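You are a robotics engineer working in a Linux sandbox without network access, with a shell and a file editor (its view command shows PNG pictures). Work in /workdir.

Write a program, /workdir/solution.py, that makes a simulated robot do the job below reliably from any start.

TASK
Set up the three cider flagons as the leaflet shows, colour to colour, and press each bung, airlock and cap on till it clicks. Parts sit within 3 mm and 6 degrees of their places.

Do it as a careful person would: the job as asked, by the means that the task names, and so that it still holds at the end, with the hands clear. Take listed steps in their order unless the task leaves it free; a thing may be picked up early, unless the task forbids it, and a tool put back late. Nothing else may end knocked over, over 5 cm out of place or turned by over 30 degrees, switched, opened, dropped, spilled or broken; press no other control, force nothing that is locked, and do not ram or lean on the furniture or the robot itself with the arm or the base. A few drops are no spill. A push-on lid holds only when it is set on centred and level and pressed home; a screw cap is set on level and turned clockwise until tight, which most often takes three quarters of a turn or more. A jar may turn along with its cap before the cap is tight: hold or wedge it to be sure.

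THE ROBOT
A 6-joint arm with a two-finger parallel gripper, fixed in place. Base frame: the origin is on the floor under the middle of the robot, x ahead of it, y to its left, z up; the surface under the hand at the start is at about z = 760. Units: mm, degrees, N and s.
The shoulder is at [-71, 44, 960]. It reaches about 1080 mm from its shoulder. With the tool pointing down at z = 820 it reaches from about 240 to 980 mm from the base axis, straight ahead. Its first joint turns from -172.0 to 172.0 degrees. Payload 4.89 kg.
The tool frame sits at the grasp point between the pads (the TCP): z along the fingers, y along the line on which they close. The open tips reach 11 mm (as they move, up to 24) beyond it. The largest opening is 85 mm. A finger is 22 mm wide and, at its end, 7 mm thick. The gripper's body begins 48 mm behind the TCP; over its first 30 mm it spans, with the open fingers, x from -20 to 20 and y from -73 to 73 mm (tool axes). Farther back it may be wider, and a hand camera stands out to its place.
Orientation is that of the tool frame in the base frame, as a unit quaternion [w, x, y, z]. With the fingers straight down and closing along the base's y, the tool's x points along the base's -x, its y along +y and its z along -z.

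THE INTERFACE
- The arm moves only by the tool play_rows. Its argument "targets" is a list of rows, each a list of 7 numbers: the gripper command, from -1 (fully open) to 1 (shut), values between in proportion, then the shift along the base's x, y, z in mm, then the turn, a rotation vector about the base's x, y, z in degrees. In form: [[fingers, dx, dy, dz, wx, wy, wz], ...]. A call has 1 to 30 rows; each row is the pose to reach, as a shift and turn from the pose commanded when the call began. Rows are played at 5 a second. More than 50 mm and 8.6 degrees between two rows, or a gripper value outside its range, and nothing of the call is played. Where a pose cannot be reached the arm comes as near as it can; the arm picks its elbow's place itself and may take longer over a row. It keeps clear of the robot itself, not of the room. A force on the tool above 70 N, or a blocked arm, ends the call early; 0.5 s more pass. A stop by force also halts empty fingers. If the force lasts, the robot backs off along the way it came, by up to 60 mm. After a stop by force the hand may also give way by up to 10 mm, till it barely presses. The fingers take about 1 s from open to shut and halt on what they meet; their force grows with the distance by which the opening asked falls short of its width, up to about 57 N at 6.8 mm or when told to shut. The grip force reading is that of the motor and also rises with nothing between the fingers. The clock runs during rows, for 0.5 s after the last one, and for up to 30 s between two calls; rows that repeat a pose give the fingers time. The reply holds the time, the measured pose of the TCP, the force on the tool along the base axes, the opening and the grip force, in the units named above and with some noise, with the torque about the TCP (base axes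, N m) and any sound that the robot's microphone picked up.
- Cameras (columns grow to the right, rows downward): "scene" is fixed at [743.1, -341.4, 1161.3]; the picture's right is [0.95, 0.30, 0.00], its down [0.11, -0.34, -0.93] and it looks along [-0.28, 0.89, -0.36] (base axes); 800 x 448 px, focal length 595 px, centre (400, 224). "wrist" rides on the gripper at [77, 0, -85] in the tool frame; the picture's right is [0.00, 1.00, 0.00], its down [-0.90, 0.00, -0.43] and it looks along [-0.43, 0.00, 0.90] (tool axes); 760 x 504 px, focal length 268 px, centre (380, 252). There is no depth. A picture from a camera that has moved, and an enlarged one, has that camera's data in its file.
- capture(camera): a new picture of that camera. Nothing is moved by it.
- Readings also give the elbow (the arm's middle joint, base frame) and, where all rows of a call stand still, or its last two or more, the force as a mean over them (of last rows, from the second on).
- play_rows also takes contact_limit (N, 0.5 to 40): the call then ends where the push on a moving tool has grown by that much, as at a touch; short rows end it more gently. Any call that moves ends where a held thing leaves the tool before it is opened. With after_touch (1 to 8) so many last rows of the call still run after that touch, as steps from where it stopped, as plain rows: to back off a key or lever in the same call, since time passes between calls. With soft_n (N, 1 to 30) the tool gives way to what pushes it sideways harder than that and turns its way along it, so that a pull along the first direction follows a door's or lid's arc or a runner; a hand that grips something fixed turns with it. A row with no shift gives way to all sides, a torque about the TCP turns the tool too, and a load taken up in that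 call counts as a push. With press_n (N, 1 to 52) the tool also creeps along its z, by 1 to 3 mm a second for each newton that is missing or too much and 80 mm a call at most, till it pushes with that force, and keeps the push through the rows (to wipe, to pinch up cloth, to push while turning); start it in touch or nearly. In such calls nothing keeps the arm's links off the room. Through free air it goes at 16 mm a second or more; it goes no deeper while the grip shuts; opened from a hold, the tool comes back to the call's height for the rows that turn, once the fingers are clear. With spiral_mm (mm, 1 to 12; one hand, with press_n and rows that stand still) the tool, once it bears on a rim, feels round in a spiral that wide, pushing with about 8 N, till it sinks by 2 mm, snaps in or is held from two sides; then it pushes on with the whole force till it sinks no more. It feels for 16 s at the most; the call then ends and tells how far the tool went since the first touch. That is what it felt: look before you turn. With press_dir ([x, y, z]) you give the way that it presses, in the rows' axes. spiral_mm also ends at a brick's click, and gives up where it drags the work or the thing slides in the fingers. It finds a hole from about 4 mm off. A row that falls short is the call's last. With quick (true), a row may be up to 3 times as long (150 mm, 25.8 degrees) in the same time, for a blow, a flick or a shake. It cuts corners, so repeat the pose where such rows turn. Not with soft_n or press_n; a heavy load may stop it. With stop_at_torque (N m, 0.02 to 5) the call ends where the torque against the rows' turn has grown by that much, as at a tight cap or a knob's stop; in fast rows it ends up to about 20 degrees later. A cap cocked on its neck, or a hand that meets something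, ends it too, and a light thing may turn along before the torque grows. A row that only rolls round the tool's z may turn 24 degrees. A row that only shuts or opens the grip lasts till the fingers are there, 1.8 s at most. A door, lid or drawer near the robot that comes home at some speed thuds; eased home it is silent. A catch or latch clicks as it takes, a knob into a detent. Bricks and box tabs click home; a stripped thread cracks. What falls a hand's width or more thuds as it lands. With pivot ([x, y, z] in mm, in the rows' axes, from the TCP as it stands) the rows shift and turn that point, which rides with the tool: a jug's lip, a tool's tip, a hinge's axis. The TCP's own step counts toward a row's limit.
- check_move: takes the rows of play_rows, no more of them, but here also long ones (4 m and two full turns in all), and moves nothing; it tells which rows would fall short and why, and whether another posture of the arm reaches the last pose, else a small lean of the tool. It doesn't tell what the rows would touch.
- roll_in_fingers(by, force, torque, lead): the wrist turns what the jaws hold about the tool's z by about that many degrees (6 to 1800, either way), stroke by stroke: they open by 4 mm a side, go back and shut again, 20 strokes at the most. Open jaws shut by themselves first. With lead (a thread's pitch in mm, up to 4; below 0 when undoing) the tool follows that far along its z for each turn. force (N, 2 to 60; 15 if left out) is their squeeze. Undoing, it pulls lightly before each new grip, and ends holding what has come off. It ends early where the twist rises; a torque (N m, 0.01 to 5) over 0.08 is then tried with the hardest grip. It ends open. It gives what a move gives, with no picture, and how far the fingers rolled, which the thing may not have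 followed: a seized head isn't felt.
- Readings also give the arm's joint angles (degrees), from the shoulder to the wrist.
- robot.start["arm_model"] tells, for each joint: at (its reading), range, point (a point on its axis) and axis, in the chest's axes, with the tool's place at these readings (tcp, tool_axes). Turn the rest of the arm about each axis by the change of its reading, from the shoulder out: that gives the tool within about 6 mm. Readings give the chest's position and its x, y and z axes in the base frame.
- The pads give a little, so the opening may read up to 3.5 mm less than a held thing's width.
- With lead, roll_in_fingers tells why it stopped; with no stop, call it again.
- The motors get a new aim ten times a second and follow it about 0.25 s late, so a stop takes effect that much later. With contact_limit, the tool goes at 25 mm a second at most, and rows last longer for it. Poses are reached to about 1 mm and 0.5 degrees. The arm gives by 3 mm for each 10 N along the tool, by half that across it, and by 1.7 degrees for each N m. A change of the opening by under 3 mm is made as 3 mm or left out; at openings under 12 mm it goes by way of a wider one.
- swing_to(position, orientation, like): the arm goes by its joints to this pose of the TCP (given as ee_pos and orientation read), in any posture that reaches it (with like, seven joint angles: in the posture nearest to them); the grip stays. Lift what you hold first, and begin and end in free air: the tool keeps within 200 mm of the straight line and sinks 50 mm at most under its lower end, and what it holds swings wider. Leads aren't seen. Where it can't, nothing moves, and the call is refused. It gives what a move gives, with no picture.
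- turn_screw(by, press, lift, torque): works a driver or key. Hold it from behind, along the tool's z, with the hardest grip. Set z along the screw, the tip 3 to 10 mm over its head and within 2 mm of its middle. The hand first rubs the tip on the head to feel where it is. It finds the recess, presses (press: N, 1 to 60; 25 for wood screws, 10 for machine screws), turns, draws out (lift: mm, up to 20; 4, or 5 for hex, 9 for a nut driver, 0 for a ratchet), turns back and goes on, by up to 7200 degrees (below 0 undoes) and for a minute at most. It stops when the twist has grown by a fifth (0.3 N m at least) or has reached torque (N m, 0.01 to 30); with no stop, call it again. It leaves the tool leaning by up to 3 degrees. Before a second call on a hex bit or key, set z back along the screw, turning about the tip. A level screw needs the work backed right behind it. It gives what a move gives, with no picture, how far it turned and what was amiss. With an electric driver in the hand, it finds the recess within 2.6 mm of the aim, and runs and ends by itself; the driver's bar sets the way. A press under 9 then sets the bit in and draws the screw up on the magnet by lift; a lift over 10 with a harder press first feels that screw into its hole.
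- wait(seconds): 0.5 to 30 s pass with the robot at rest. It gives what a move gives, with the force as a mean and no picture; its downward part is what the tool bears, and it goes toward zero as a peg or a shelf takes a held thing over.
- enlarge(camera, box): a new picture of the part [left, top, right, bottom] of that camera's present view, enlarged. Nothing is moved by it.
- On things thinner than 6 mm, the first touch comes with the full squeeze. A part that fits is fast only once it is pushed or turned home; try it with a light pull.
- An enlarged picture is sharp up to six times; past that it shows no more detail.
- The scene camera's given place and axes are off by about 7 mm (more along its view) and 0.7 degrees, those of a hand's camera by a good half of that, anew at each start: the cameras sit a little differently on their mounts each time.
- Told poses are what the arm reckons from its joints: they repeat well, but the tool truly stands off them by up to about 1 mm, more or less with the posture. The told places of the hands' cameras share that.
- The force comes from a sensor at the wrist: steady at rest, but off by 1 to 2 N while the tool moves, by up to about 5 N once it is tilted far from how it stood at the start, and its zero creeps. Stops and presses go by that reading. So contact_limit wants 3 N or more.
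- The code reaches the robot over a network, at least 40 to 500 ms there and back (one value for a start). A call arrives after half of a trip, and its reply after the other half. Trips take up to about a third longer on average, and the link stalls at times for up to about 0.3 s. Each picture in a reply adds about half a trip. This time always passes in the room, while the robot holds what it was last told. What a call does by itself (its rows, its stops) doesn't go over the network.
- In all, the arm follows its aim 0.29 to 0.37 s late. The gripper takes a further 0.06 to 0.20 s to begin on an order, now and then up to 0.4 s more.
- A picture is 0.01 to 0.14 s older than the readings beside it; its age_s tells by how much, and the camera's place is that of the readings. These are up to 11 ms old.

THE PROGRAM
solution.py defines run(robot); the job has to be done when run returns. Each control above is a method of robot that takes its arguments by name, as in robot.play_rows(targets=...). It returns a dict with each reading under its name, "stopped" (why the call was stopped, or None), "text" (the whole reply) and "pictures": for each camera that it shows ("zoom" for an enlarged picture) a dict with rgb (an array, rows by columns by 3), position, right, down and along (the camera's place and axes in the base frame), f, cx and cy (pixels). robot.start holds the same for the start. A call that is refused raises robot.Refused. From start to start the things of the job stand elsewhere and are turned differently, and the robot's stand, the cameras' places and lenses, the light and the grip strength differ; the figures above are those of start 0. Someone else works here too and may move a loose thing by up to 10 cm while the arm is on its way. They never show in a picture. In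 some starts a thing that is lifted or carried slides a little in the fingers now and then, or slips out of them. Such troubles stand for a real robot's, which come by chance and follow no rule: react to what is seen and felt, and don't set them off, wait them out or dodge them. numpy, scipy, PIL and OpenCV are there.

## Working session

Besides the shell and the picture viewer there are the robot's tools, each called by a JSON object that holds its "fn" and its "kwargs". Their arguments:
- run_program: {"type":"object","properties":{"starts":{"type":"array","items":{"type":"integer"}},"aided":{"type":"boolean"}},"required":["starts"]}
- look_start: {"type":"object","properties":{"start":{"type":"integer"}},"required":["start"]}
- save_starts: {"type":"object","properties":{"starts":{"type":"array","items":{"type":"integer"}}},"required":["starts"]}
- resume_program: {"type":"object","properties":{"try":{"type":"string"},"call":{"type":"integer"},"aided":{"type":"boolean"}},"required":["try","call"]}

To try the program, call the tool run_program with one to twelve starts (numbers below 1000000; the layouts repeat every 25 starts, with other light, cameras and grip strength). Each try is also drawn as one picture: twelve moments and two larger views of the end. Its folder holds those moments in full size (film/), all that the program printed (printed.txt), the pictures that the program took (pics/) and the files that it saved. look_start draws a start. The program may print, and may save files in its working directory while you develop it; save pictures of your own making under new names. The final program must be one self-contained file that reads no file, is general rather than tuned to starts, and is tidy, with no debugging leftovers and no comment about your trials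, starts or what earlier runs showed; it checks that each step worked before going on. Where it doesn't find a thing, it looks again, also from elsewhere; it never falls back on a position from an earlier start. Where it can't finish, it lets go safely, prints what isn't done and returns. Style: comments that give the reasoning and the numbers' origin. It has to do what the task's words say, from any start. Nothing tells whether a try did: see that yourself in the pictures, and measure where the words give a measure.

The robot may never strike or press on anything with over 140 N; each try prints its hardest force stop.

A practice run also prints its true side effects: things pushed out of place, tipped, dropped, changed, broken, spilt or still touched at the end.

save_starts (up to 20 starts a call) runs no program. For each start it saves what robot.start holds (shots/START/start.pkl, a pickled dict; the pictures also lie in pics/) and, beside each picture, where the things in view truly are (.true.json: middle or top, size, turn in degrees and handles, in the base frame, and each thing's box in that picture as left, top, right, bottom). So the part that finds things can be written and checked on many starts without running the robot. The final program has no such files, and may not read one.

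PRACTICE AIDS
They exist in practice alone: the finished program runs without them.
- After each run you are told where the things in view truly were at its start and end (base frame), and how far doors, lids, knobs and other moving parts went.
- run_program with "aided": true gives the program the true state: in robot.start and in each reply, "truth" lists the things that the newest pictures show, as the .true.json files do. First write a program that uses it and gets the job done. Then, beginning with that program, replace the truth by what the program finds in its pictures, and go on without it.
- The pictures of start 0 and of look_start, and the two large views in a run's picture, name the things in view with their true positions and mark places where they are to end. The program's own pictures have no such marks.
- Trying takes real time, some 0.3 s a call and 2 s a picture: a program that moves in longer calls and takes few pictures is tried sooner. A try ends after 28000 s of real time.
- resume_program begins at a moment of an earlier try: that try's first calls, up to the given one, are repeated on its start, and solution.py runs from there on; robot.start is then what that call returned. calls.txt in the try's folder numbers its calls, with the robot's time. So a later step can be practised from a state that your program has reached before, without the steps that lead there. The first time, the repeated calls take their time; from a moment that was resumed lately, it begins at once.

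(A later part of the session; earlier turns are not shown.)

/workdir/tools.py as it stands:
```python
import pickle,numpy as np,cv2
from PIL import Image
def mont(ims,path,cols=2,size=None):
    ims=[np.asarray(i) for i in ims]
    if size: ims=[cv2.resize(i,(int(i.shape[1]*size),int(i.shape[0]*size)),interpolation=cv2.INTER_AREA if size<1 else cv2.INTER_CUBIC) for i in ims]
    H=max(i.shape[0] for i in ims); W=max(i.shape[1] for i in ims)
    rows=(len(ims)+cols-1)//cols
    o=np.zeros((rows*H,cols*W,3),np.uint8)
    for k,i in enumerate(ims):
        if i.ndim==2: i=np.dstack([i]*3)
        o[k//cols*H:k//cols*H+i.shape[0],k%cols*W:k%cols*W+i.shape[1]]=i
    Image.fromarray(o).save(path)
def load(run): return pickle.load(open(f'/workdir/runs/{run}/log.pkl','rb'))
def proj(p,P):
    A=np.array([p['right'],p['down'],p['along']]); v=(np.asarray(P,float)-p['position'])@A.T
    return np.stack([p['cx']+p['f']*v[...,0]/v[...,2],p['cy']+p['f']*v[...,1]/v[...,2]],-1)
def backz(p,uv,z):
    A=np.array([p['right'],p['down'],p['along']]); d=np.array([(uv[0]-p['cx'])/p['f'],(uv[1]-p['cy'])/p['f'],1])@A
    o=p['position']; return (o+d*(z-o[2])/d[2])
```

{"fn": "run_program", "kwargs": {"starts": [12,13,14,15,16,17,18,19,20,21,22,23], "aided": true}}

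```text
start 12: the program ran to its end; ended at 27 s after 14 calls; force stops 0; side effects: none; picture: runs/009_start12/film.png
truly, at the start (base frame, mm): stoneware flagon middle [425.0, 677.0, 807.0], turned 81.0 degrees; stoneware flagon middle [557.0, 792.0, 807.0], turned 26.0 degrees; stoneware flagon middle [327.0, 537.0, 807.0], turned -12.0 degrees; bung middle [471.0, 522.0, 753.0], turned 87.0 degrees; airlock middle [558.0, 403.0, 756.0], turned 162.0 degrees; dust cap middle [755.0, 276.0, 746.0], turned 94.0 degrees; bung middle [500.0, 444.0, 753.0], turned 10.0 degrees; airlock middle [633.0, 699.0, 756.0], turned 147.0 degrees; dust cap middle [634.0, 258.0, 746.0], turned 145.0 degrees; bung middle [448.0, 351.0, 753.0], turned 98.0 degrees; airlock middle [892.0, 344.0, 756.0], turned -168.0 degrees; dust cap middle [705.0, 336.0, 746.0], turned -75.0 degrees; apple middle [105.0, 630.0, 792.0], turned 130.0 degrees; apple middle [169.0, 694.0, 791.0], turned -145.0 degrees; apple middle [41.0, 567.0, 793.0], turned -153.0 degrees; quince middle [258.0, 774.0, 801.0], turned 44.0 degrees
truly, at the end (base frame, mm): stoneware flagon middle [425.0, 677.0, 807.0], turned 81.0 degrees; stoneware flagon middle [557.0, 792.0, 807.0], turned 26.0 degrees; stoneware flagon middle [327.0, 537.0, 807.0], turned -12.0 degrees; bung middle [471.0, 522.0, 753.0], turned 87.0 degrees; airlock middle [558.0, 403.0, 756.0], turned 162.0 degrees; dust cap middle [755.0, 276.0, 746.0], turned 94.0 degrees; bung middle [500.0, 444.0, 753.0], turned 10.0 degrees; airlock middle [633.0, 699.0, 756.0], turned 147.0 degrees; dust cap middle [634.0, 258.0, 746.0], turned 145.0 degrees; bung middle [448.0, 351.0, 753.0], turned 98.0 degrees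; airlock middle [892.0, 344.0, 756.0], turned -168.0 degrees; dust cap middle [705.0, 336.0, 746.0], turned -75.0 degrees; cider flagons leaflet middle [856.0, 678.0, 873.0], turned -44.0 degrees; airlock stand middle [815.0, 413.0, 755.0], turned -45.0 degrees

start 13: the program ran to its end; ended at 29 s after 14 calls; force stops 0; side effects: none; picture: runs/009_start13/film.png
truly, at the start (base frame, mm): stoneware flagon middle [456.0, 689.0, 807.0], turned -22.0 degrees; stoneware flagon middle [557.0, 806.0, 807.0], turned -143.0 degrees; stoneware flagon middle [558.0, 454.0, 807.0], turned 127.0 degrees; bung middle [706.0, 341.0, 753.0], turned 135.0 degrees; airlock middle [794.0, 502.0, 781.0], turned 120.0 degrees; dust cap middle [801.0, 316.0, 746.0], turned -155.0 degrees; bung middle [503.0, 577.0, 753.0], turned 15.0 degrees; airlock middle [572.0, 287.0, 756.0], turned 175.0 degrees; dust cap middle [951.0, 429.0, 746.0], turned 147.0 degrees; bung middle [470.0, 487.0, 753.0], turned -93.0 degrees; airlock middle [811.0, 626.0, 756.0], turned -16.0 degrees; dust cap middle [755.0, 238.0, 746.0], turned -112.0 degrees
truly, at the end (base frame, mm): stoneware flagon middle [456.0, 689.0, 807.0], turned -22.0 degrees; stoneware flagon middle [557.0, 806.0, 807.0], turned -143.0 degrees; stoneware flagon middle [558.0, 454.0, 807.0], turned 127.0 degrees; bung middle [706.0, 341.0, 753.0], turned 135.0 degrees; airlock middle [794.0, 502.0, 781.0], turned 120.0 degrees; dust cap middle [801.0, 316.0, 746.0], turned -155.0 degrees; bung middle [503.0, 577.0, 753.0], turned 15.0 degrees; airlock middle [572.0, 287.0, 756.0], turned 175.0 degrees; dust cap middle [951.0, 429.0, 746.0], turned 147.0 degrees; bung middle [470.0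, 487.0, 753.0], turned -93.0 degrees; airlock middle [811.0, 626.0, 756.0], turned -16.0 degrees; dust cap middle [755.0, 238.0, 746.0], turned -112.0 degrees; airlock stand middle [850.0, 448.0, 755.0], turned -45.0 degrees; cider flagons leaflet middle [902.0, 740.0, 873.0], turned -45.0 degrees

start 14: the program ran to its end; ended at 33 s after 15 calls; force stops 0; side effects: none; picture: runs/009_start14/film.png
truly, at the start (base frame, mm): stoneware flagon middle [530.0, 590.0, 807.0], turned 179.0 degrees; stoneware flagon middle [536.0, 406.0, 807.0], turned -88.0 degrees; stoneware flagon middle [528.0, 698.0, 807.0], turned -177.0 degrees; bung middle [221.0, 731.0, 753.0], turned -133.0 degrees; airlock middle [0.0, 533.0, 756.0], turned 97.0 degrees; dust cap middle [454.0, 826.0, 746.0], turned -168.0 degrees; bung middle [441.0, 485.0, 753.0], turned 177.0 degrees; airlock middle [240.0, 699.0, 756.0], turned -25.0 degrees; dust cap middle [131.0, 487.0, 746.0], turned -35.0 degrees; bung middle [261.0, 848.0, 753.0], turned 63.0 degrees; airlock middle [90.0, 729.0, 756.0], turned -113.0 degrees; dust cap middle [385.0, 764.0, 746.0], turned -88.0 degrees; cider flagons leaflet middle [219.0, 338.0, 873.0], turned -179.0 degrees; tumbler middle [740.0, 400.0, 808.0], turned 180.0 degrees; tumbler middle [830.0, 370.0, 808.0], turned 180.0 degrees
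truly, at the end (base frame, mm): stoneware flagon middle [530.0, 590.0, 807.0], turned 179.0 degrees; stoneware flagon middle [536.0, 406.0, 807.0], turned -88.0 degrees; stoneware flagon middle [528.0, 698.0, 807.0], turned -177.0 degrees; bung middle [221.0, 731.0, 753.0], turned -133.0 degrees; airlock middle [0.0, 533.0, 756.0], turned 97.0 degrees; dust cap middle [454.0, 826.0, 746.0], turned -168.0 degrees; bung middle [441.0, 485.0, 753.0], turned 177.0 degrees; airlock middle [240.0, 699.0, 756.0], turned -25.0 degrees; dust cap middle [131.0, 487.0, 746.0], turned -35.0 degrees; bung middle [261.0, 848.0, 753.0], turned 63.0 degrees; airlock middle [90.0, 729.0, 756.0], turned -113.0 degrees; dust cap middle [385.0, 764.0, 746.0], turned -88.0 degrees; cider flagons leaflet middle [219.0, 338.0, 873.0], turned -179.0 degrees; airlock stand middle [65.0, 582.0, 755.0], turned 180.0 degrees

start 15: the program ran to its end; ended at 24 s after 14 calls; force stops 0; side effects: none; picture: runs/009_start15/film.png
truly, at the start (base frame, mm): stoneware flagon middle [464.0, 737.0, 807.0], turned -114.0 degrees; stoneware flagon middle [584.0, 854.0, 807.0], turned -73.0 degrees; stoneware flagon middle [337.0, 520.0, 807.0], turned -161.0 degrees; bung middle [416.0, 443.0, 753.0], turned -149.0 degrees; airlock middle [663.0, 558.0, 762.0], turned -165.0 degrees; dust cap middle [510.0, 420.0, 746.0], turned 29.0 degrees; bung middle [735.0, 615.0, 753.0], turned -36.0 degrees; airlock middle [539.0, 439.0, 756.0], turned 31.0 degrees; dust cap middle [712.0, 317.0, 746.0], turned 3.0 degrees; bung middle [633.0, 729.0, 753.0], turned -64.0 degrees; airlock middle [572.0, 230.0, 756.0], turned -120.0 degrees; dust cap middle [577.0, 342.0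, 746.0], turned -89.0 degrees; cheese mould middle [841.0, 231.0, 771.0], turned -45.0 degrees
truly, at the end (base frame, mm): stoneware flagon middle [464.0, 737.0, 807.0], turned -114.0 degrees; stoneware flagon middle [584.0, 854.0, 807.0], turned -73.0 degrees; stoneware flagon middle [337.0, 520.0, 807.0], turned -161.0 degrees; bung middle [416.0, 443.0, 753.0], turned -149.0 degrees; airlock middle [663.0, 558.0, 762.0], turned -165.0 degrees; dust cap middle [510.0, 420.0, 746.0], turned 29.0 degrees; bung middle [735.0, 615.0, 753.0], turned -36.0 degrees; airlock middle [539.0, 439.0, 756.0], turned 31.0 degrees; dust cap middle [712.0, 317.0, 746.0], turned 3.0 degrees; bung middle [633.0, 729.0, 753.0], turned -64.0 degrees; airlock middle [572.0, 230.0, 756.0], turned -120.0 degrees; dust cap middle [577.0, 342.0, 746.0], turned -89.0 degrees; cider flagons leaflet middle [854.0, 704.0, 873.0], turned -46.0 degrees; airlock stand middle [815.0, 412.0, 755.0], turned -45.0 degrees

start 16: the program ran to its end; ended at 33 s after 15 calls; force stops 0; side effects: none; picture: runs/009_start16/film.png
truly, at the start (base frame, mm): stoneware flagon middle [627.0, 612.0, 807.0], turned -169.0 degrees; stoneware flagon middle [636.0, 497.0, 807.0], turned 169.0 degrees; stoneware flagon middle [620.0, 777.0, 807.0], turned 149.0 degrees; bung middle [534.0, 500.0, 753.0], turned -169.0 degrees; airlock middle [109.0, 692.0, 757.0], turned 162.0 degrees; dust cap middle [460.0, 833.0, 746.0], turned -164.0 degrees; bung middle [232.0, 713.0, 753.0], turned -127.0 degrees; airlock middle [282.0, 593.0, 762.0], turned -90.0 degrees; dust cap middle [230.0, 916.0, 746.0], turned 167.0 degrees; bung middle [336.0, 491.0, 753.0], turned 26.0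 degrees; airlock middle [246.0, 789.0, 756.0], turned 55.0 degrees; dust cap middle [322.0, 767.0, 746.0], turned 10.0 degrees; curd middle [-57.0, 510.0, 769.0], turned -180.0 degrees; cider flagons leaflet middle [333.0, 347.0, 873.0], turned -179.0 degrees; airlock stand middle [142.0, 595.0, 755.0], turned -176.0 degrees; curd middle [-57.0, 594.0, 769.0], turned -180.0 degrees
truly, at the end (base frame, mm): stoneware flagon middle [627.0, 612.0, 807.0], turned -169.0 degrees; stoneware flagon middle [636.0, 497.0, 807.0], turned 169.0 degrees; stoneware flagon middle [620.0, 777.0, 807.0], turned 149.0 degrees; bung middle [534.0, 500.0, 753.0], turned -169.0 degrees; airlock middle [109.0, 692.0, 757.0], turned 162.0 degrees; dust cap middle [460.0, 833.0, 746.0], turned -164.0 degrees; bung middle [232.0, 713.0, 753.0], turned -127.0 degrees; airlock middle [282.0, 593.0, 762.0], turned -90.0 degrees; dust cap middle [230.0, 916.0, 746.0], turned 167.0 degrees; bung middle [336.0, 491.0, 753.0], turned 26.0 degrees; airlock middle [246.0, 789.0, 756.0], turned 55.0 degrees; dust cap middle [322.0, 767.0, 746.0], turned 10.0 degrees; cider flagons leaflet middle [333.0, 347.0, 873.0], turned -179.0 degrees; airlock stand middle [142.0, 595.0, 755.0], turned -176.0 degrees

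start 17: the program ran to its end; ended at 29 s after 15 calls; force stops 0; side effects: none; picture: runs/009_start17/film.png
truly, at the start (base frame, mm): stoneware flagon middle [270.0, -728.0, 807.0], turned 54.0 degrees; stoneware flagon middle [149.0, -596.0, 807.0], turned 31.0 degrees; stoneware flagon middle [408.0, -882.0, 807.0], turned -120.0 degrees; bung middle [411.0, -407.0, 753.0], turned 77.0 degrees; airlock middle [337.0, -470.0, 757.0], turned -132.0 degrees; dust cap middle [649.0, -753.0, 746.0], turned 4.0 degrees; bung middle [563.0, -630.0, 753.0], turned 85.0 degrees; airlock middle [427.0, -542.0, 762.0], turned 115.0 degrees; dust cap middle [492.0, -787.0, 746.0], turned 76.0 degrees; bung middle [689.0, -550.0, 753.0], turned 148.0 degrees; airlock middle [615.0, -312.0, 756.0], turned -72.0 degrees; dust cap middle [353.0, -795.0, 746.0], turned -148.0 degrees; tumbler middle [-28.0, -735.0, 808.0], turned 45.0 degrees; tumbler middle [-113.0, -778.0, 808.0], turned 45.0 degrees; cider flagons leaflet middle [285.0, -335.0, 873.0], turned 45.0 degrees
truly, at the end (base frame, mm): stoneware flagon middle [270.0, -728.0, 807.0], turned 54.0 degrees; stoneware flagon middle [149.0, -596.0, 807.0], turned 31.0 degrees; stoneware flagon middle [408.0, -882.0, 807.0], turned -120.0 degrees; bung middle [411.0, -407.0, 753.0], turned 77.0 degrees; airlock middle [337.0, -470.0, 757.0], turned -132.0 degrees; dust cap middle [649.0, -753.0, 746.0], turned 4.0 degrees; bung middle [563.0, -630.0, 753.0], turned 85.0 degrees; airlock middle [427.0, -542.0, 762.0], turned 115.0 degrees; dust cap middle [492.0, -787.0, 746.0], turned 76.0 degrees; bung middle [689.0, -550.0, 753.0], turned 148.0 degrees; airlock middle [615.0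, -312.0, 756.0], turned -72.0 degrees; dust cap middle [353.0, -795.0, 746.0], turned -148.0 degrees; cider flagons leaflet middle [285.0, -335.0, 873.0], turned 45.0 degrees; airlock stand middle [578.0, -387.0, 755.0], turned 45.0 degrees

start 18: the program ran to its end; ended at 27 s after 14 calls; force stops 0; side effects: none; picture: runs/009_start18/film.png
truly, at the start (base frame, mm): stoneware flagon middle [403.0, 661.0, 807.0], turned -32.0 degrees; stoneware flagon middle [494.0, 790.0, 807.0], turned 93.0 degrees; stoneware flagon middle [350.0, 510.0, 807.0], turned 97.0 degrees; bung middle [506.0, 451.0, 753.0], turned 25.0 degrees; airlock middle [839.0, 292.0, 756.0], turned 17.0 degrees; dust cap middle [722.0, 589.0, 746.0], turned 150.0 degrees; bung middle [607.0, 700.0, 753.0], turned 128.0 degrees; airlock middle [778.0, 507.0, 756.0], turned -131.0 degrees; dust cap middle [515.0, 281.0, 746.0], turned -66.0 degrees; bung middle [737.0, 259.0, 753.0], turned -123.0 degrees; airlock middle [601.0, 328.0, 756.0], turned 39.0 degrees; dust cap middle [551.0, 402.0, 746.0], turned 47.0 degrees; apple middle [70.0, 594.0, 792.0], turned 130.0 degrees; apple middle [133.0, 659.0, 791.0], turned -145.0 degrees; right balance pan middle [18.0, 795.0, 877.0], turned to 0.0 degrees (shut -10.0, open 10.0); apple middle [6.0, 532.0, 793.0], turned -153.0 degrees
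truly, at the end (base frame, mm): stoneware flagon middle [403.0, 661.0, 807.0], turned -32.0 degrees; stoneware flagon middle [494.0, 790.0, 807.0], turned 93.0 degrees; stoneware flagon middle [350.0, 510.0, 807.0], turned 97.0 degrees; bung middle [506.0, 451.0, 753.0], turned 25.0 degrees; airlock middle [839.0, 292.0, 756.0], turned 17.0 degrees; dust cap middle [722.0, 589.0, 746.0], turned 150.0 degrees; bung middle [607.0, 700.0, 753.0], turned 128.0 degrees; airlock middle [778.0, 507.0, 756.0], turned -131.0 degrees; dust cap middle [515.0, 281.0, 746.0], turned -66.0 degrees; bung middle [737.0, 259.0, 753.0], turned -123.0 degrees; airlock middle [601.0, 328.0, 756.0], turned 39.0 degrees; dust cap middle [551.0, 402.0, 746.0], turned 47.0 degrees; cider flagons leaflet middle [832.0, 669.0, 873.0], turned -45.0 degrees; airlock stand middle [780.0, 377.0, 755.0], turned -45.0 degrees
truly, parts that move: right balance pan turns from -10 (shut) to 10 (open) degrees: 0 at the start, 0 to 0 on the way, 0 at the end

start 19: the program ran to its end; ended at 24 s after 14 calls; force stops 0; side effects: none; picture: runs/009_start19/film.png
truly, at the start (base frame, mm): stoneware flagon middle [406.0, 389.0, 807.0], turned 160.0 degrees; stoneware flagon middle [524.0, 847.0, 807.0], turned 72.0 degrees; stoneware flagon middle [288.0, 561.0, 807.0], turned -112.0 degrees; bung middle [350.0, 466.0, 753.0], turned -166.0 degrees; airlock middle [651.0, 622.0, 756.0], turned -40.0 degrees; dust cap middle [507.0, 287.0, 746.0], turned 51.0 degrees; bung middle [410.0, 750.0, 753.0], turned 100.0 degrees; airlock middle [854.0, 349.0, 756.0], turned 59.0 degrees; dust cap middle [600.0, 282.0, 746.0], turned -54.0 degrees; bung middle [603.0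, 688.0, 753.0], turned 103.0 degrees; airlock middle [714.0, 568.0, 756.0], turned -50.0 degrees; dust cap middle [479.0, 472.0, 746.0], turned -131.0 degrees; apple middle [98.0, 694.0, 791.0], turned -145.0 degrees; quince middle [187.0, 774.0, 801.0], turned 44.0 degrees
truly, at the end (base frame, mm): stoneware flagon middle [406.0, 389.0, 807.0], turned 160.0 degrees; stoneware flagon middle [524.0, 847.0, 807.0], turned 72.0 degrees; stoneware flagon middle [288.0, 561.0, 807.0], turned -112.0 degrees; bung middle [350.0, 466.0, 753.0], turned -166.0 degrees; airlock middle [651.0, 622.0, 756.0], turned -40.0 degrees; dust cap middle [507.0, 287.0, 746.0], turned 51.0 degrees; bung middle [410.0, 750.0, 753.0], turned 100.0 degrees; airlock middle [854.0, 349.0, 756.0], turned 59.0 degrees; dust cap middle [600.0, 282.0, 746.0], turned -54.0 degrees; bung middle [603.0, 688.0, 753.0], turned 103.0 degrees; airlock middle [714.0, 568.0, 756.0], turned -50.0 degrees; dust cap middle [479.0, 472.0, 746.0], turned -131.0 degrees; cider flagons leaflet middle [796.0, 705.0, 873.0], turned -45.0 degrees; airlock stand middle [744.0, 413.0, 755.0], turned -45.0 degrees

start 20: the program ran to its end; ended at 27 s after 14 calls; force stops 0; side effects: none; picture: runs/009_start20/film.png
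truly, at the start (base frame, mm): stoneware flagon middle [465.0, 679.0, 807.0], turned -106.0 degrees; stoneware flagon middle [598.0, 862.0, 807.0], turned -3.0 degrees; stoneware flagon middle [453.0, 495.0, 807.0], turned -60.0 degrees; bung middle [599.0, 511.0, 753.0], turned -18.0 degrees; airlock middle [691.0, 705.0, 760.0], turned 73.0 degrees; dust cap middle [834.0, 592.0, 746.0], turned -115.0 degrees; bung middle [633.0, 391.0, 753.0], turned -125.0 degrees; airlock middle [743.0, 430.0, 763.0], turned -118.0 degrees; dust cap middle [658.0, 474.0, 746.0], turned 123.0 degrees; bung middle [543.0, 539.0, 753.0], turned 4.0 degrees; airlock middle [751.0, 299.0, 756.0], turned 0.0 degrees; dust cap middle [356.0, 621.0, 746.0], turned -17.0 degrees; apple middle [204.0, 729.0, 791.0], turned -145.0 degrees; apple middle [141.0, 665.0, 792.0], turned 130.0 degrees; quince middle [293.0, 810.0, 801.0], turned 44.0 degrees
truly, at the end (base frame, mm): stoneware flagon middle [465.0, 679.0, 807.0], turned -106.0 degrees; stoneware flagon middle [598.0, 862.0, 807.0], turned -3.0 degrees; stoneware flagon middle [453.0, 495.0, 807.0], turned -60.0 degrees; bung middle [599.0, 511.0, 753.0], turned -18.0 degrees; airlock middle [691.0, 705.0, 760.0], turned 73.0 degrees; dust cap middle [834.0, 592.0, 746.0], turned -115.0 degrees; bung middle [633.0, 391.0, 753.0], turned -125.0 degrees; airlock middle [743.0, 430.0, 763.0], turned -118.0 degrees; dust cap middle [658.0, 474.0, 746.0], turned 123.0 degrees; bung middle [543.0, 539.0, 753.0], turned 4.0 degrees; airlock middle [751.0, 299.0, 756.0], turned 0.0 degrees; dust cap middle [356.0, 621.0, 746.0], turned -17.0 degrees; cider flagons leaflet middle [894.0, 741.0, 873.0], turned -43.0 degrees; airlock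 stand middle [851.0, 448.0, 755.0], turned -45.0 degrees

start 21: the program ran to its end; ended at 24 s after 14 calls; force stops 0; side effects: none; picture: runs/009_start21/film.png
truly, at the start (base frame, mm): stoneware flagon middle [473.0, 739.0, 807.0], turned -38.0 degrees; stoneware flagon middle [598.0, 855.0, 807.0], turned 53.0 degrees; stoneware flagon middle [344.0, 601.0, 807.0], turned 142.0 degrees; bung middle [442.0, 579.0, 753.0], turned 174.0 degrees; airlock middle [519.0, 344.0, 756.0], turned -85.0 degrees; dust cap middle [615.0, 252.0, 746.0], turned -54.0 degrees; bung middle [597.0, 731.0, 753.0], turned -62.0 degrees; airlock middle [890.0, 518.0, 756.0], turned 86.0 degrees; dust cap middle [495.0, 432.0, 746.0], turned 42.0 degrees; bung middle [718.0, 650.0, 753.0], turned -124.0 degrees; airlock middle [900.0, 301.0, 756.0], turned -103.0 degrees; dust cap middle [617.0, 373.0, 746.0], turned -27.0 degrees; apple middle [41.0, 567.0, 793.0], turned -153.0 degrees; apple middle [106.0, 630.0, 792.0], turned 130.0 degrees; right balance pan middle [53.0, 831.0, 877.0], turned to 0.0 degrees (shut -10.0, open 10.0); apple middle [169.0, 694.0, 791.0], turned -145.0 degrees
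truly, at the end (base frame, mm): stoneware flagon middle [473.0, 739.0, 807.0], turned -38.0 degrees; stoneware flagon middle [598.0, 855.0, 807.0], turned 53.0 degrees; stoneware flagon middle [344.0, 601.0, 807.0], turned 142.0 degrees; bung middle [442.0, 579.0, 753.0], turned 174.0 degrees; airlock middle [519.0, 344.0, 756.0], turned -85.0 degrees; dust cap middle [615.0, 252.0, 746.0], turned -54.0 degrees; bung middle [597.0, 731.0, 753.0], turned -62.0 degrees; airlock middle [890.0, 518.0, 756.0], turned 86.0 degrees; dust cap middle [495.0, 432.0, 746.0], turned 42.0 degrees; bung middle [718.0, 650.0, 753.0], turned -124.0 degrees; airlock middle [900.0, 301.0, 756.0], turned -103.0 degrees; dust cap middle [617.0, 373.0, 746.0], turned -27.0 degrees; airlock stand middle [815.0, 412.0, 755.0], turned -45.0 degrees; cider flagons leaflet middle [867.0, 705.0, 873.0], turned -45.0 degrees
truly, parts that move: right balance pan turns from -10 (shut) to 10 (open) degrees: 0 at the start, 0 to 0 on the way, 0 at the end

start 22: the program ran to its end; ended at 28 s after 14 calls; force stops 0; side effects: none; picture: runs/009_start22/film.png
truly, at the start (base frame, mm): stoneware flagon middle [433.0, 672.0, 807.0], turned -38.0 degrees; stoneware flagon middle [547.0, 818.0, 807.0], turned 78.0 degrees; stoneware flagon middle [323.0, 526.0, 807.0], turned -16.0 degrees; bung middle [715.0, 620.0, 753.0], turned -68.0 degrees; airlock middle [704.0, 320.0, 756.0], turned -30.0 degrees; dust cap middle [541.0, 488.0, 746.0], turned -70.0 degrees; bung middle [488.0, 424.0, 753.0], turned 99.0 degrees; airlock middle [899.0, 350.0, 756.0], turned -113.0 degrees; dust cap middle [584.0, 316.0, 746.0], turned -73.0 degrees; bung middle [591.0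, 420.0, 753.0], turned -75.0 degrees; airlock middle [749.0, 201.0, 756.0], turned -71.0 degrees; dust cap middle [460.0, 539.0, 746.0], turned 78.0 degrees; apple middle [105.0, 630.0, 792.0], turned 130.0 degrees; apple middle [169.0, 694.0, 791.0], turned -145.0 degrees; apple middle [41.0, 567.0, 793.0], turned -153.0 degrees; quince middle [258.0, 774.0, 801.0], turned 44.0 degrees
truly, at the end (base frame, mm): stoneware flagon middle [433.0, 672.0, 807.0], turned -38.0 degrees; stoneware flagon middle [547.0, 818.0, 807.0], turned 78.0 degrees; stoneware flagon middle [323.0, 526.0, 807.0], turned -16.0 degrees; bung middle [715.0, 620.0, 753.0], turned -68.0 degrees; airlock middle [704.0, 320.0, 756.0], turned -30.0 degrees; dust cap middle [541.0, 488.0, 746.0], turned -70.0 degrees; bung middle [488.0, 424.0, 753.0], turned 99.0 degrees; airlock middle [899.0, 350.0, 756.0], turned -113.0 degrees; dust cap middle [584.0, 316.0, 746.0], turned -73.0 degrees; bung middle [591.0, 420.0, 753.0], turned -75.0 degrees; airlock middle [749.0, 201.0, 756.0], turned -71.0 degrees; dust cap middle [460.0, 539.0, 746.0], turned 78.0 degrees; cider flagons leaflet middle [875.0, 678.0, 873.0], turned -49.0 degrees; airlock stand middle [815.0, 413.0, 755.0], turned -45.0 degrees

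start 23: the program ran to its end; ended at 35 s after 16 calls; force stops 0; side effects: none; picture: runs/009_start23/film.png
truly, at the start (base frame, mm): stoneware flagon middle [782.0, 271.0, 807.0], turned 96.0 degrees; stoneware flagon middle [914.0, 251.0, 807.0], turned -76.0 degrees; stoneware flagon middle [594.0, 219.0, 807.0], turned -128.0 degrees; bung middle [901.0, -17.0, 753.0], turned 30.0 degrees; airlock middle [915.0, 73.0, 756.0], turned -96.0 degrees; dust cap middle [650.0, -11.0, 746.0], turned 167.0 degrees; bung middle [690.0, 209.0, 753.0], turned -139.0 degrees; airlock middle [821.0, -87.0, 781.0], turned -37.0 degrees; dust cap middle [559.0, -22.0, 746.0], turned 34.0 degrees; bung middle [642.0, -122.0, 753.0], turned 125.0 degrees; airlock middle [795.0, -9.0, 763.0], turned -50.0 degrees; dust cap middle [619.0, 52.0, 746.0], turned 100.0 degrees
truly, at the end (base frame, mm): stoneware flagon middle [782.0, 271.0, 807.0], turned 96.0 degrees; stoneware flagon middle [914.0, 251.0, 807.0], turned -76.0 degrees; stoneware flagon middle [594.0, 219.0, 807.0], turned -128.0 degrees; bung middle [901.0, -17.0, 753.0], turned 30.0 degrees; airlock middle [915.0, 73.0, 756.0], turned -96.0 degrees; dust cap middle [650.0, -11.0, 746.0], turned 167.0 degrees; bung middle [690.0, 209.0, 753.0], turned -139.0 degrees; airlock middle [821.0, -87.0, 781.0], turned -37.0 degrees; dust cap middle [559.0, -22.0, 746.0], turned 34.0 degrees; bung middle [642.0, -122.0, 753.0], turned 125.0 degrees; airlock middle [795.0, -9.0, 763.0], turned -50.0 degrees; dust cap middle [619.0, 52.0, 746.0], turned 100.0 degrees; cider flagons leaflet middle [1055.0, -97.0, 873.0], turned -89.0 degrees; airlock stand middle [818.0, -235.0, 755.0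], turned -90.0 degrees
```

{"fn": "run_program", "kwargs": {"starts": [24,5], "aided": true}}

```text
start 24: the program ran to its end; ended at 24 s after 14 calls; force stops 0; side effects: none; picture: runs/010_start24/film.png
truly, at the start (base frame, mm): stoneware flagon middle [507.0, 685.0, 807.0], turned -42.0 degrees; stoneware flagon middle [598.0, 777.0, 807.0], turned 68.0 degrees; stoneware flagon middle [411.0, 587.0, 807.0], turned -43.0 degrees; bung middle [837.0, 538.0, 753.0], turned -9.0 degrees; airlock middle [696.0, 642.0, 756.0], turned -24.0 degrees; dust cap middle [570.0, 265.0, 746.0], turned 101.0 degrees; bung middle [517.0, 480.0, 753.0], turned -41.0 degrees; airlock middle [688.0, 503.0, 763.0], turned 151.0 degrees; dust cap middle [574.0, 403.0, 746.0], turned 172.0 degrees; bung middle [380.0, 467.0, 753.0], turned -56.0 degrees; airlock middle [680.0, 199.0, 756.0], turned 88.0 degrees; dust cap middle [642.0, 350.0, 746.0], turned -172.0 degrees
truly, at the end (base frame, mm): stoneware flagon middle [507.0, 685.0, 807.0], turned -42.0 degrees; stoneware flagon middle [598.0, 777.0, 807.0], turned 68.0 degrees; stoneware flagon middle [411.0, 587.0, 807.0], turned -43.0 degrees; bung middle [837.0, 538.0, 753.0], turned -9.0 degrees; airlock middle [696.0, 642.0, 756.0], turned -24.0 degrees; dust cap middle [570.0, 265.0, 746.0], turned 101.0 degrees; bung middle [517.0, 480.0, 753.0], turned -41.0 degrees; airlock middle [688.0, 503.0, 763.0], turned 151.0 degrees; dust cap middle [574.0, 403.0, 746.0], turned 172.0 degrees; bung middle [380.0, 467.0, 753.0], turned -56.0 degrees; airlock middle [680.0, 199.0, 756.0], turned 88.0 degrees; dust cap middle [642.0, 350.0, 746.0], turned -172.0 degrees; airlock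 stand middle [851.0, 377.0, 755.0], turned -45.0 degrees; cider flagons leaflet middle [903.0, 669.0, 873.0], turned -45.0 degrees

start 5: the program ran to its end; ended at 31 s after 16 calls; force stops 0; side effects: none; picture: runs/010_start5/film.png
truly, at the start (base frame, mm): stoneware flagon middle [508.0, 696.0, 807.0], turned -36.0 degrees; stoneware flagon middle [661.0, 695.0, 807.0], turned 137.0 degrees; stoneware flagon middle [474.0, 566.0, 807.0], turned 138.0 degrees; bung middle [356.0, 574.0, 753.0], turned -132.0 degrees; airlock middle [661.0, 376.0, 756.0], turned -147.0 degrees; dust cap middle [561.0, 423.0, 746.0], turned 40.0 degrees; bung middle [482.0, 432.0, 753.0], turned 87.0 degrees; airlock middle [660.0, 196.0, 756.0], turned -98.0 degrees; dust cap middle [512.0, 330.0, 746.0], turned -171.0 degrees; bung middle [415.0, 404.0, 753.0], turned 113.0 degrees; airlock middle [986.0, 379.0, 756.0], turned -164.0 degrees; dust cap middle [631.0, 358.0, 746.0], turned -108.0 degrees; cheese mould middle [877.0, 196.0, 771.0], turned -45.0 degrees; cheese mould middle [919.0, 104.0, 771.0], turned -45.0 degrees
truly, at the end (base frame, mm): stoneware flagon middle [508.0, 696.0, 807.0], turned -36.0 degrees; stoneware flagon middle [661.0, 695.0, 807.0], turned 137.0 degrees; stoneware flagon middle [474.0, 566.0, 807.0], turned 138.0 degrees; bung middle [356.0, 574.0, 753.0], turned -132.0 degrees; airlock middle [661.0, 376.0, 756.0], turned -147.0 degrees; dust cap middle [561.0, 423.0, 746.0], turned 40.0 degrees; bung middle [482.0, 432.0, 753.0], turned 87.0 degrees; airlock middle [660.0, 196.0, 756.0], turned -98.0 degrees; dust cap middle [512.0, 330.0, 746.0], turned -171.0 degrees; bung middle [415.0, 404.0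, 753.0], turned 113.0 degrees; airlock middle [986.0, 379.0, 756.0], turned -164.0 degrees; dust cap middle [631.0, 358.0, 746.0], turned -108.0 degrees; airlock stand middle [850.0, 377.0, 755.0], turned -45.0 degrees; cider flagons leaflet middle [902.0, 670.0, 873.0], turned -45.0 degrees
```

```bash
cd /workdir; cat >> tools.py <<'E'
def sv(i):
    d=f'/workdir/runs/{"008" if i<12 and i!=5 else "009" if 12<=i<24 else "010"}_start{i}'
    return pickle.load(open(d+'/log.pkl','rb')),pickle.load(open(d+'/truth.pkl','rb'))
E
python3 - <<'E'
from tools import *
ims=[]
for i in range(25):
    L,T=sv(i)
    st=[t for t in T if t['name']=='airlock stand'][0]; yaw=np.radians(round(st['yaw']/45)*45)
    u=np.array([np.cos(yaw),np.sin(yaw),0]); w=np.array([-u[1],u[0],0]); o=np.array(st['centre'])-219*u+11*w; o[2]=0
    p=[p for p in L if p['tag']=='survey'][0]
    a,b=np.meshgrid(np.arange(-380,420,2.),np.arange(220,-380,-2.))
    uv=proj(p,o+a[...,None]*u+b[...,None]*w+[0,0,755]).astype(np.float32)-.5
    im=cv2.remap(p['rgb'],uv[...,0],uv[...,1],cv2.INTER_CUBIC); cv2.putText(im,str(i),(5,290),0,.8,(255,0,255),2)
    r=(np.array([60,0,0])-o); cv2.putText(im,'%d,%d'%(r@u,r@w),(250,290),0,.6,(255,255,255),2)
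    ims.append(im)
mont(ims,'v/a.png',5)
E
```

```text
(no output)
```

View /workdir/v/a.png

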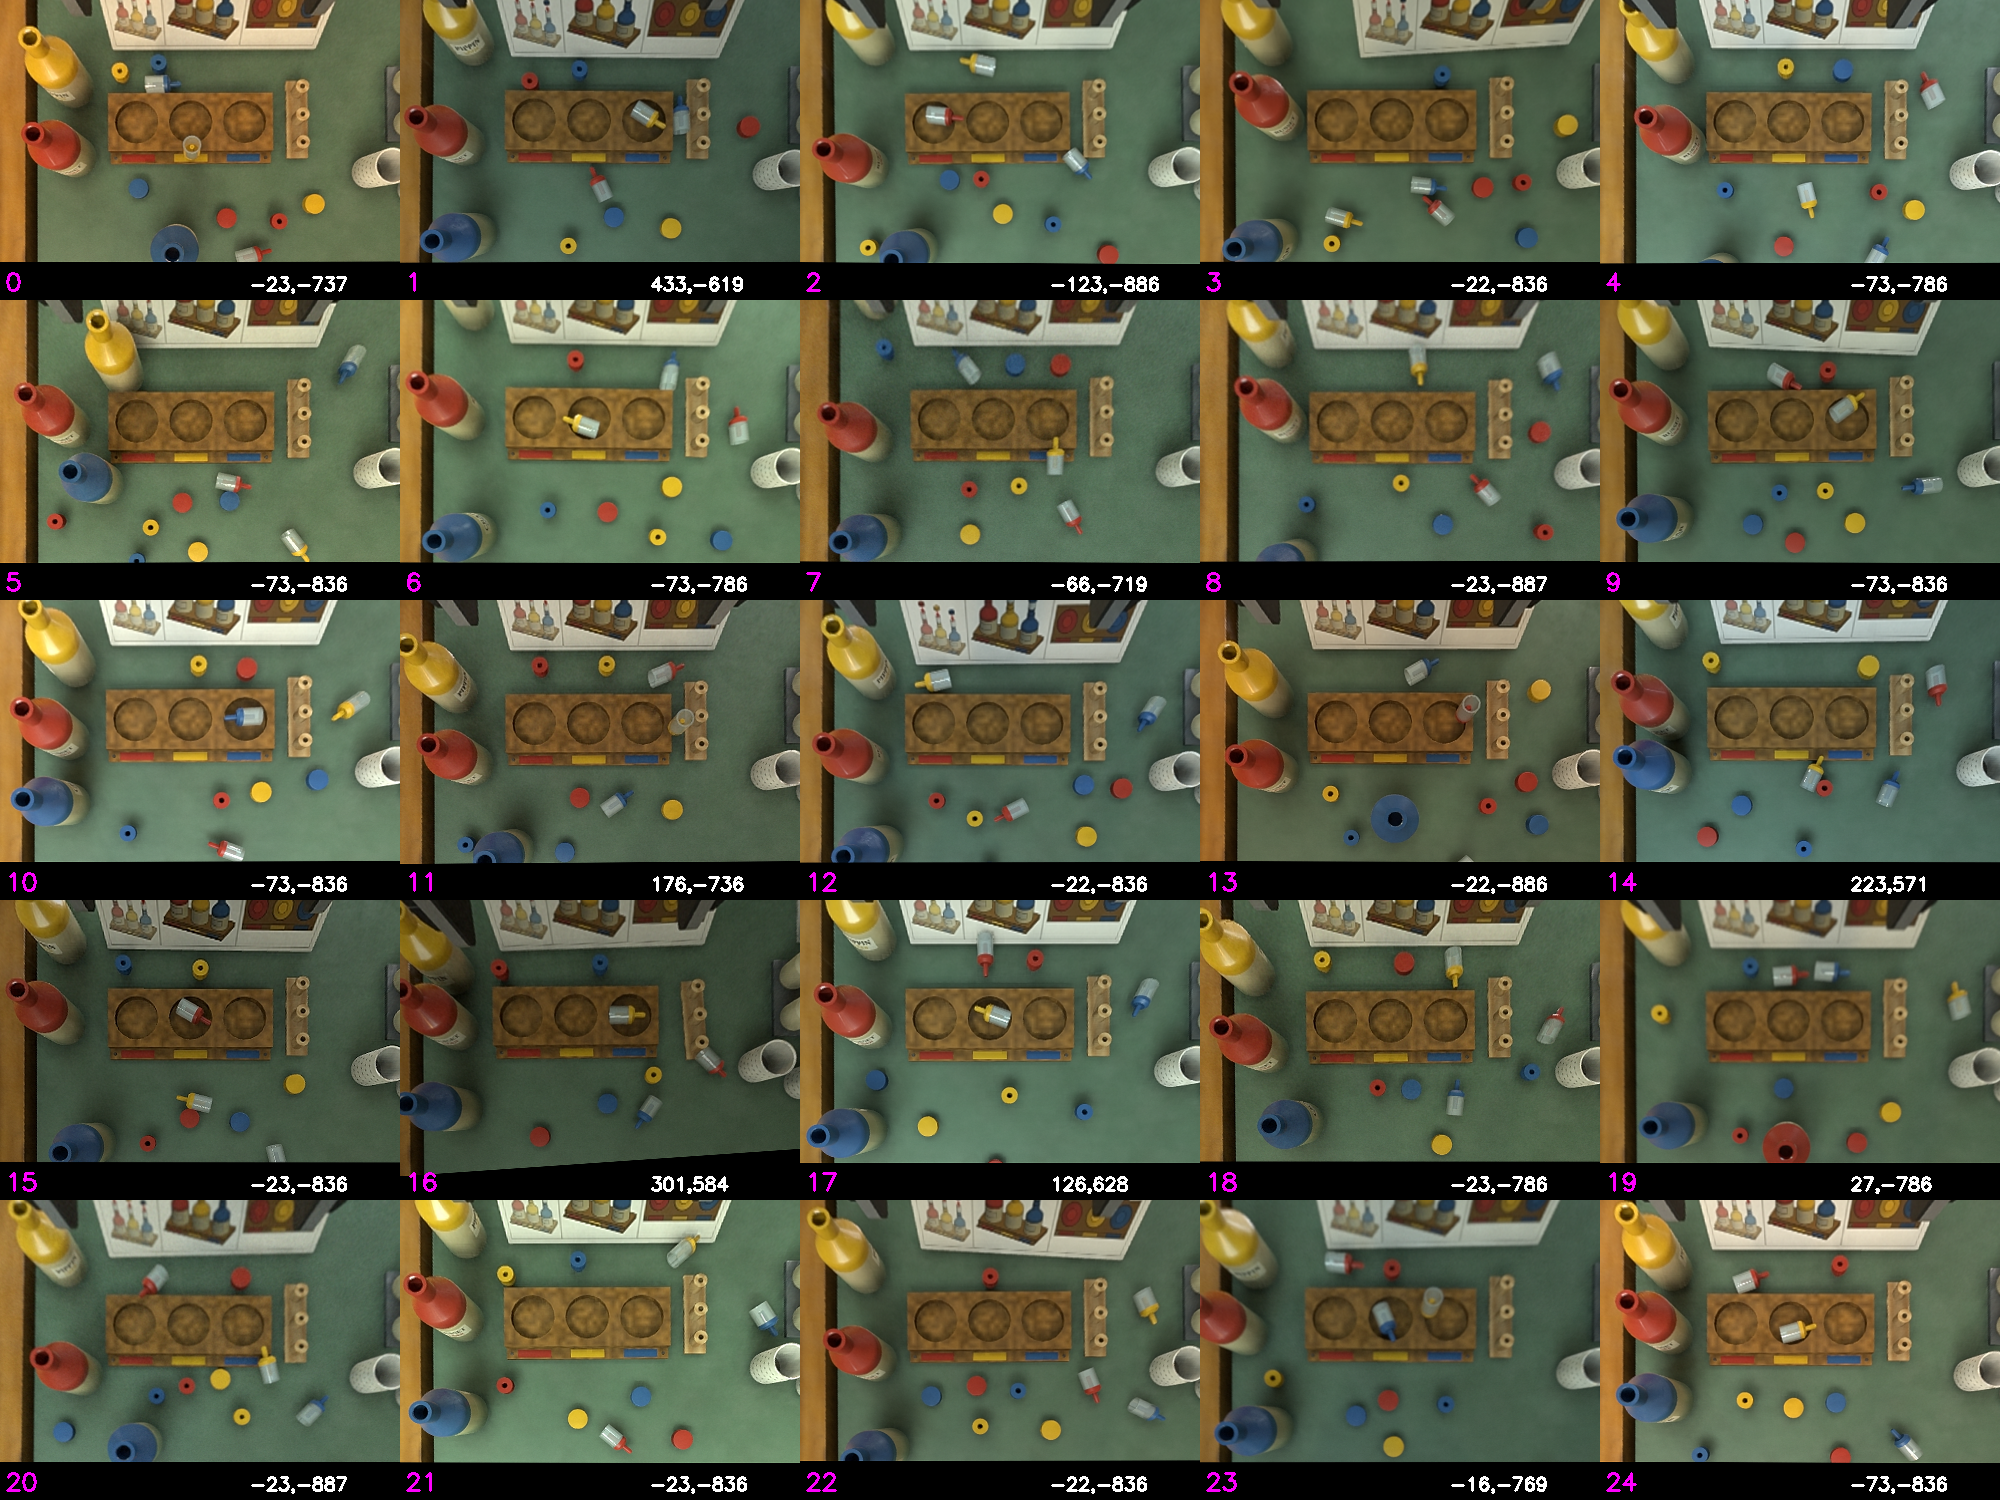

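```bash
cd /workdir
cat > m3.py <<'E'
from tools import *
import collections
S=collections.defaultdict(list)
def samp(p,P):
    uv=proj(p,P)
    if not(5<uv[0]<755 and 5<uv[1]<290): return None
    return cv2.getRectSubPix(p['rgb'].astype(np.float32),(3,3),tuple(uv-.5)).mean((0,1))
mats=[]
for i in range(25):
    L,T=sv(i)
    st=[t for t in T if t['name']=='airlock stand'][0]; yaw=np.radians(round(st['yaw']/45)*45)
    u=np.array([np.cos(yaw),np.sin(yaw),0]); w=np.array([-u[1],u[0],0]); o=np.array(st['centre'])-219*u+11*w; o[2]=0
    mm=[]
    for p in L:
        if p['tag']!='survey': continue
        im=p['rgb'].astype(np.float32); l=np.log(im+4)
        g=(l[...,1]-l[...,0]>.08)&(l[...,1]-l[...,2]>0.0)&(im[...,1]>40); m=np.median(im[g],0); mm.append(m)
        def add(n,P):
            c=samp(p,P)
            if c is not None:
                d=np.log(c+4)-np.log(m+4); S[n].append([d[0]-d[1],d[2]-d[1],d[1],d[0]])
        for k,t in enumerate([t for t in T if t['name']=='dust cap']): 
            c=samp(p,np.array(t['centre'])+[0,0,6])
            if c is not None: add('cap'+('B' if c[2]>c[0] else 'R' if c[1]<.55*c[0] else 'Y'),np.array(t['centre'])+[0,0,6])
        if i!=16:
          for a in (-150,-54,54,150):
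            for b in (-40,40): add('tray',o+a*u+b*w+[0,0,760])
        for b in(-27,27): add('stand',np.array(st['centre'])+b*w+[0,0,-10])
        for a in(-200,-100,0,100,200):
            for b in(-100,-200,-300,100): add('mat',o+a*u+b*w+[0,0,740])
    mats.append(np.array(mm))
for n,v in S.items():
    v=np.array(v); print(n,len(v)); print(np.percentile(v,[1,5,50,95,99],axis=0).T.round(2))
for i in range(0,25,3): print(i,mats[i].astype(int).tolist())
E
python3 m3.py
```

```text
capR 75
[[ 0.77  0.86  1.14  1.23  1.24]
 [-0.11 -0.1  -0.01  0.1   0.12]
 [-0.78 -0.7  -0.51 -0.17 -0.06]
 [ 0.43  0.5   0.6   0.69  0.73]]
capY 90
[[ 0.36  0.37  0.41  0.72  0.81]
 [-1.28 -1.22 -0.83  0.12  0.14]
 [-0.17 -0.07  0.44  0.54  0.6 ]
 [ 0.62  0.69  0.84  0.94  1.  ]]
capB 85
[[-0.3  -0.29 -0.22 -0.08 -0.05]
 [ 0.41  0.45  0.54  0.58  0.6 ]
 [-0.41 -0.26 -0.11  0.17  0.26]
 [-0.67 -0.53 -0.34  0.08  0.19]]
tray 672
[[-0.03 -0.01  0.48  0.53  0.56]
 [-0.64 -0.49 -0.31 -0.    0.02]
 [-1.06 -0.8  -0.29 -0.09  0.  ]
 [-0.87 -0.71  0.17  0.39  0.47]]
stand 150
[[ 0.36  0.37  0.39  0.42  0.44]
 [-0.22 -0.21 -0.18 -0.15 -0.13]
 [-0.09 -0.06  0.04  0.12  0.15]
 [ 0.32  0.34  0.43  0.52  0.56]]
mat 1594
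[[-0.22 -0.03  0.01  0.44  1.11]
 [-0.93 -0.33  0.    0.26  0.53]
 [-0.69 -0.48 -0.05  0.26  0.42]
 [-0.6  -0.43  0.01  0.52  0.78]]
0 [[97, 110, 77], [99, 112, 80], [102, 115, 82], [99, 111, 79]]
3 [[75, 95, 71], [82, 102, 79], [88, 109, 83], [74, 93, 70]]
6 [[95, 123, 92], [97, 123, 94], [101, 129, 98], [91, 117, 88]]
9 [[73, 96, 76], [82, 106, 87], [78, 102, 81], [67, 89, 70]]
12 [[76, 100, 84], [82, 105, 90], [84, 109, 92], [79, 102, 86]]
15 [[64, 81, 63], [67, 84, 66], [68, 85, 67], [65, 82, 63]]
18 [[75, 95, 70], [78, 96, 74], [87, 108, 82], [72, 89, 67]]
21 [[100, 130, 98], [99, 127, 99], [93, 120, 92], [96, 125, 95]]
24 [[96, 113, 87], [97, 113, 90], [90, 106, 82], [91, 107, 82]]
```

```bash
cd /workdir; cat > m4.py <<'E'
from tools import *
import sys
# overlay trial profiles on the scene close-ups (shift fitted by hand)
import json
def pic(k):
    j=json.load(open(f'runs/004_start0/pics/00{k+1}_zoom.json')); j={a:np.array(b) for a,b in j.items()}; j['rgb']=np.array(Image.open(f'runs/004_start0/z{k}.png')); return j
def draw(im,p,org,axis,prof,anchor,sc=2):
    axis=np.array(axis,float); e1=np.cross(axis,[0.3,.5,.8]); e1/=np.linalg.norm(e1); e2=np.cross(axis,e1)
    t=np.linspace(0,2*np.pi,60)[:,None]; sh=np.array(anchor[1])-proj(p,np.array(org)+axis*anchor[0])
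    for s,r in prof:
        uv=(proj(p,np.array(org)+axis*s+r*(np.cos(t)*e1+np.sin(t)*e2))+sh)*sc
        for q in uv: cv2.circle(im,(int(q[0]),int(q[1])),1,(255,255,255),-1)
up=lambda p:cv2.resize(p['rgb'],None,fx=2,fy=2,interpolation=cv2.INTER_CUBIC)
p=pic(5); a=up(p)
draw(a,p,[563,225,740],[0,0,1],[(0,8.5),(2,10),(13,15.5),(26,15.5),(26,6),(25,5)],(26,(593.5,268)))
draw(a,p,[496,302,740],[0,0,1],[(0,20),(12,20),(13,19)],(13,(424,85)))
ax=np.array([np.cos(np.radians(152)),np.sin(np.radians(152)),0])
draw(a,p,np.array([482,212,756])-35*ax,ax,[(0,3),(3,4.5),(22,4.5),(22,10),(27,16),(34,16),(70,16)],(0,(315,346)))
p=pic(7); b=up(p)
draw(b,p,[387,336,740],[0,0,1],[(0,38),(4,42),(77,42),(88,42),(94,39.5),(114,17),(135,17),(135,12)],(135,(352,62)))
mont([a,b[:,300:1100]],'v/a.png',1)
E
python3 m4.py
```

```text
(no output)
```

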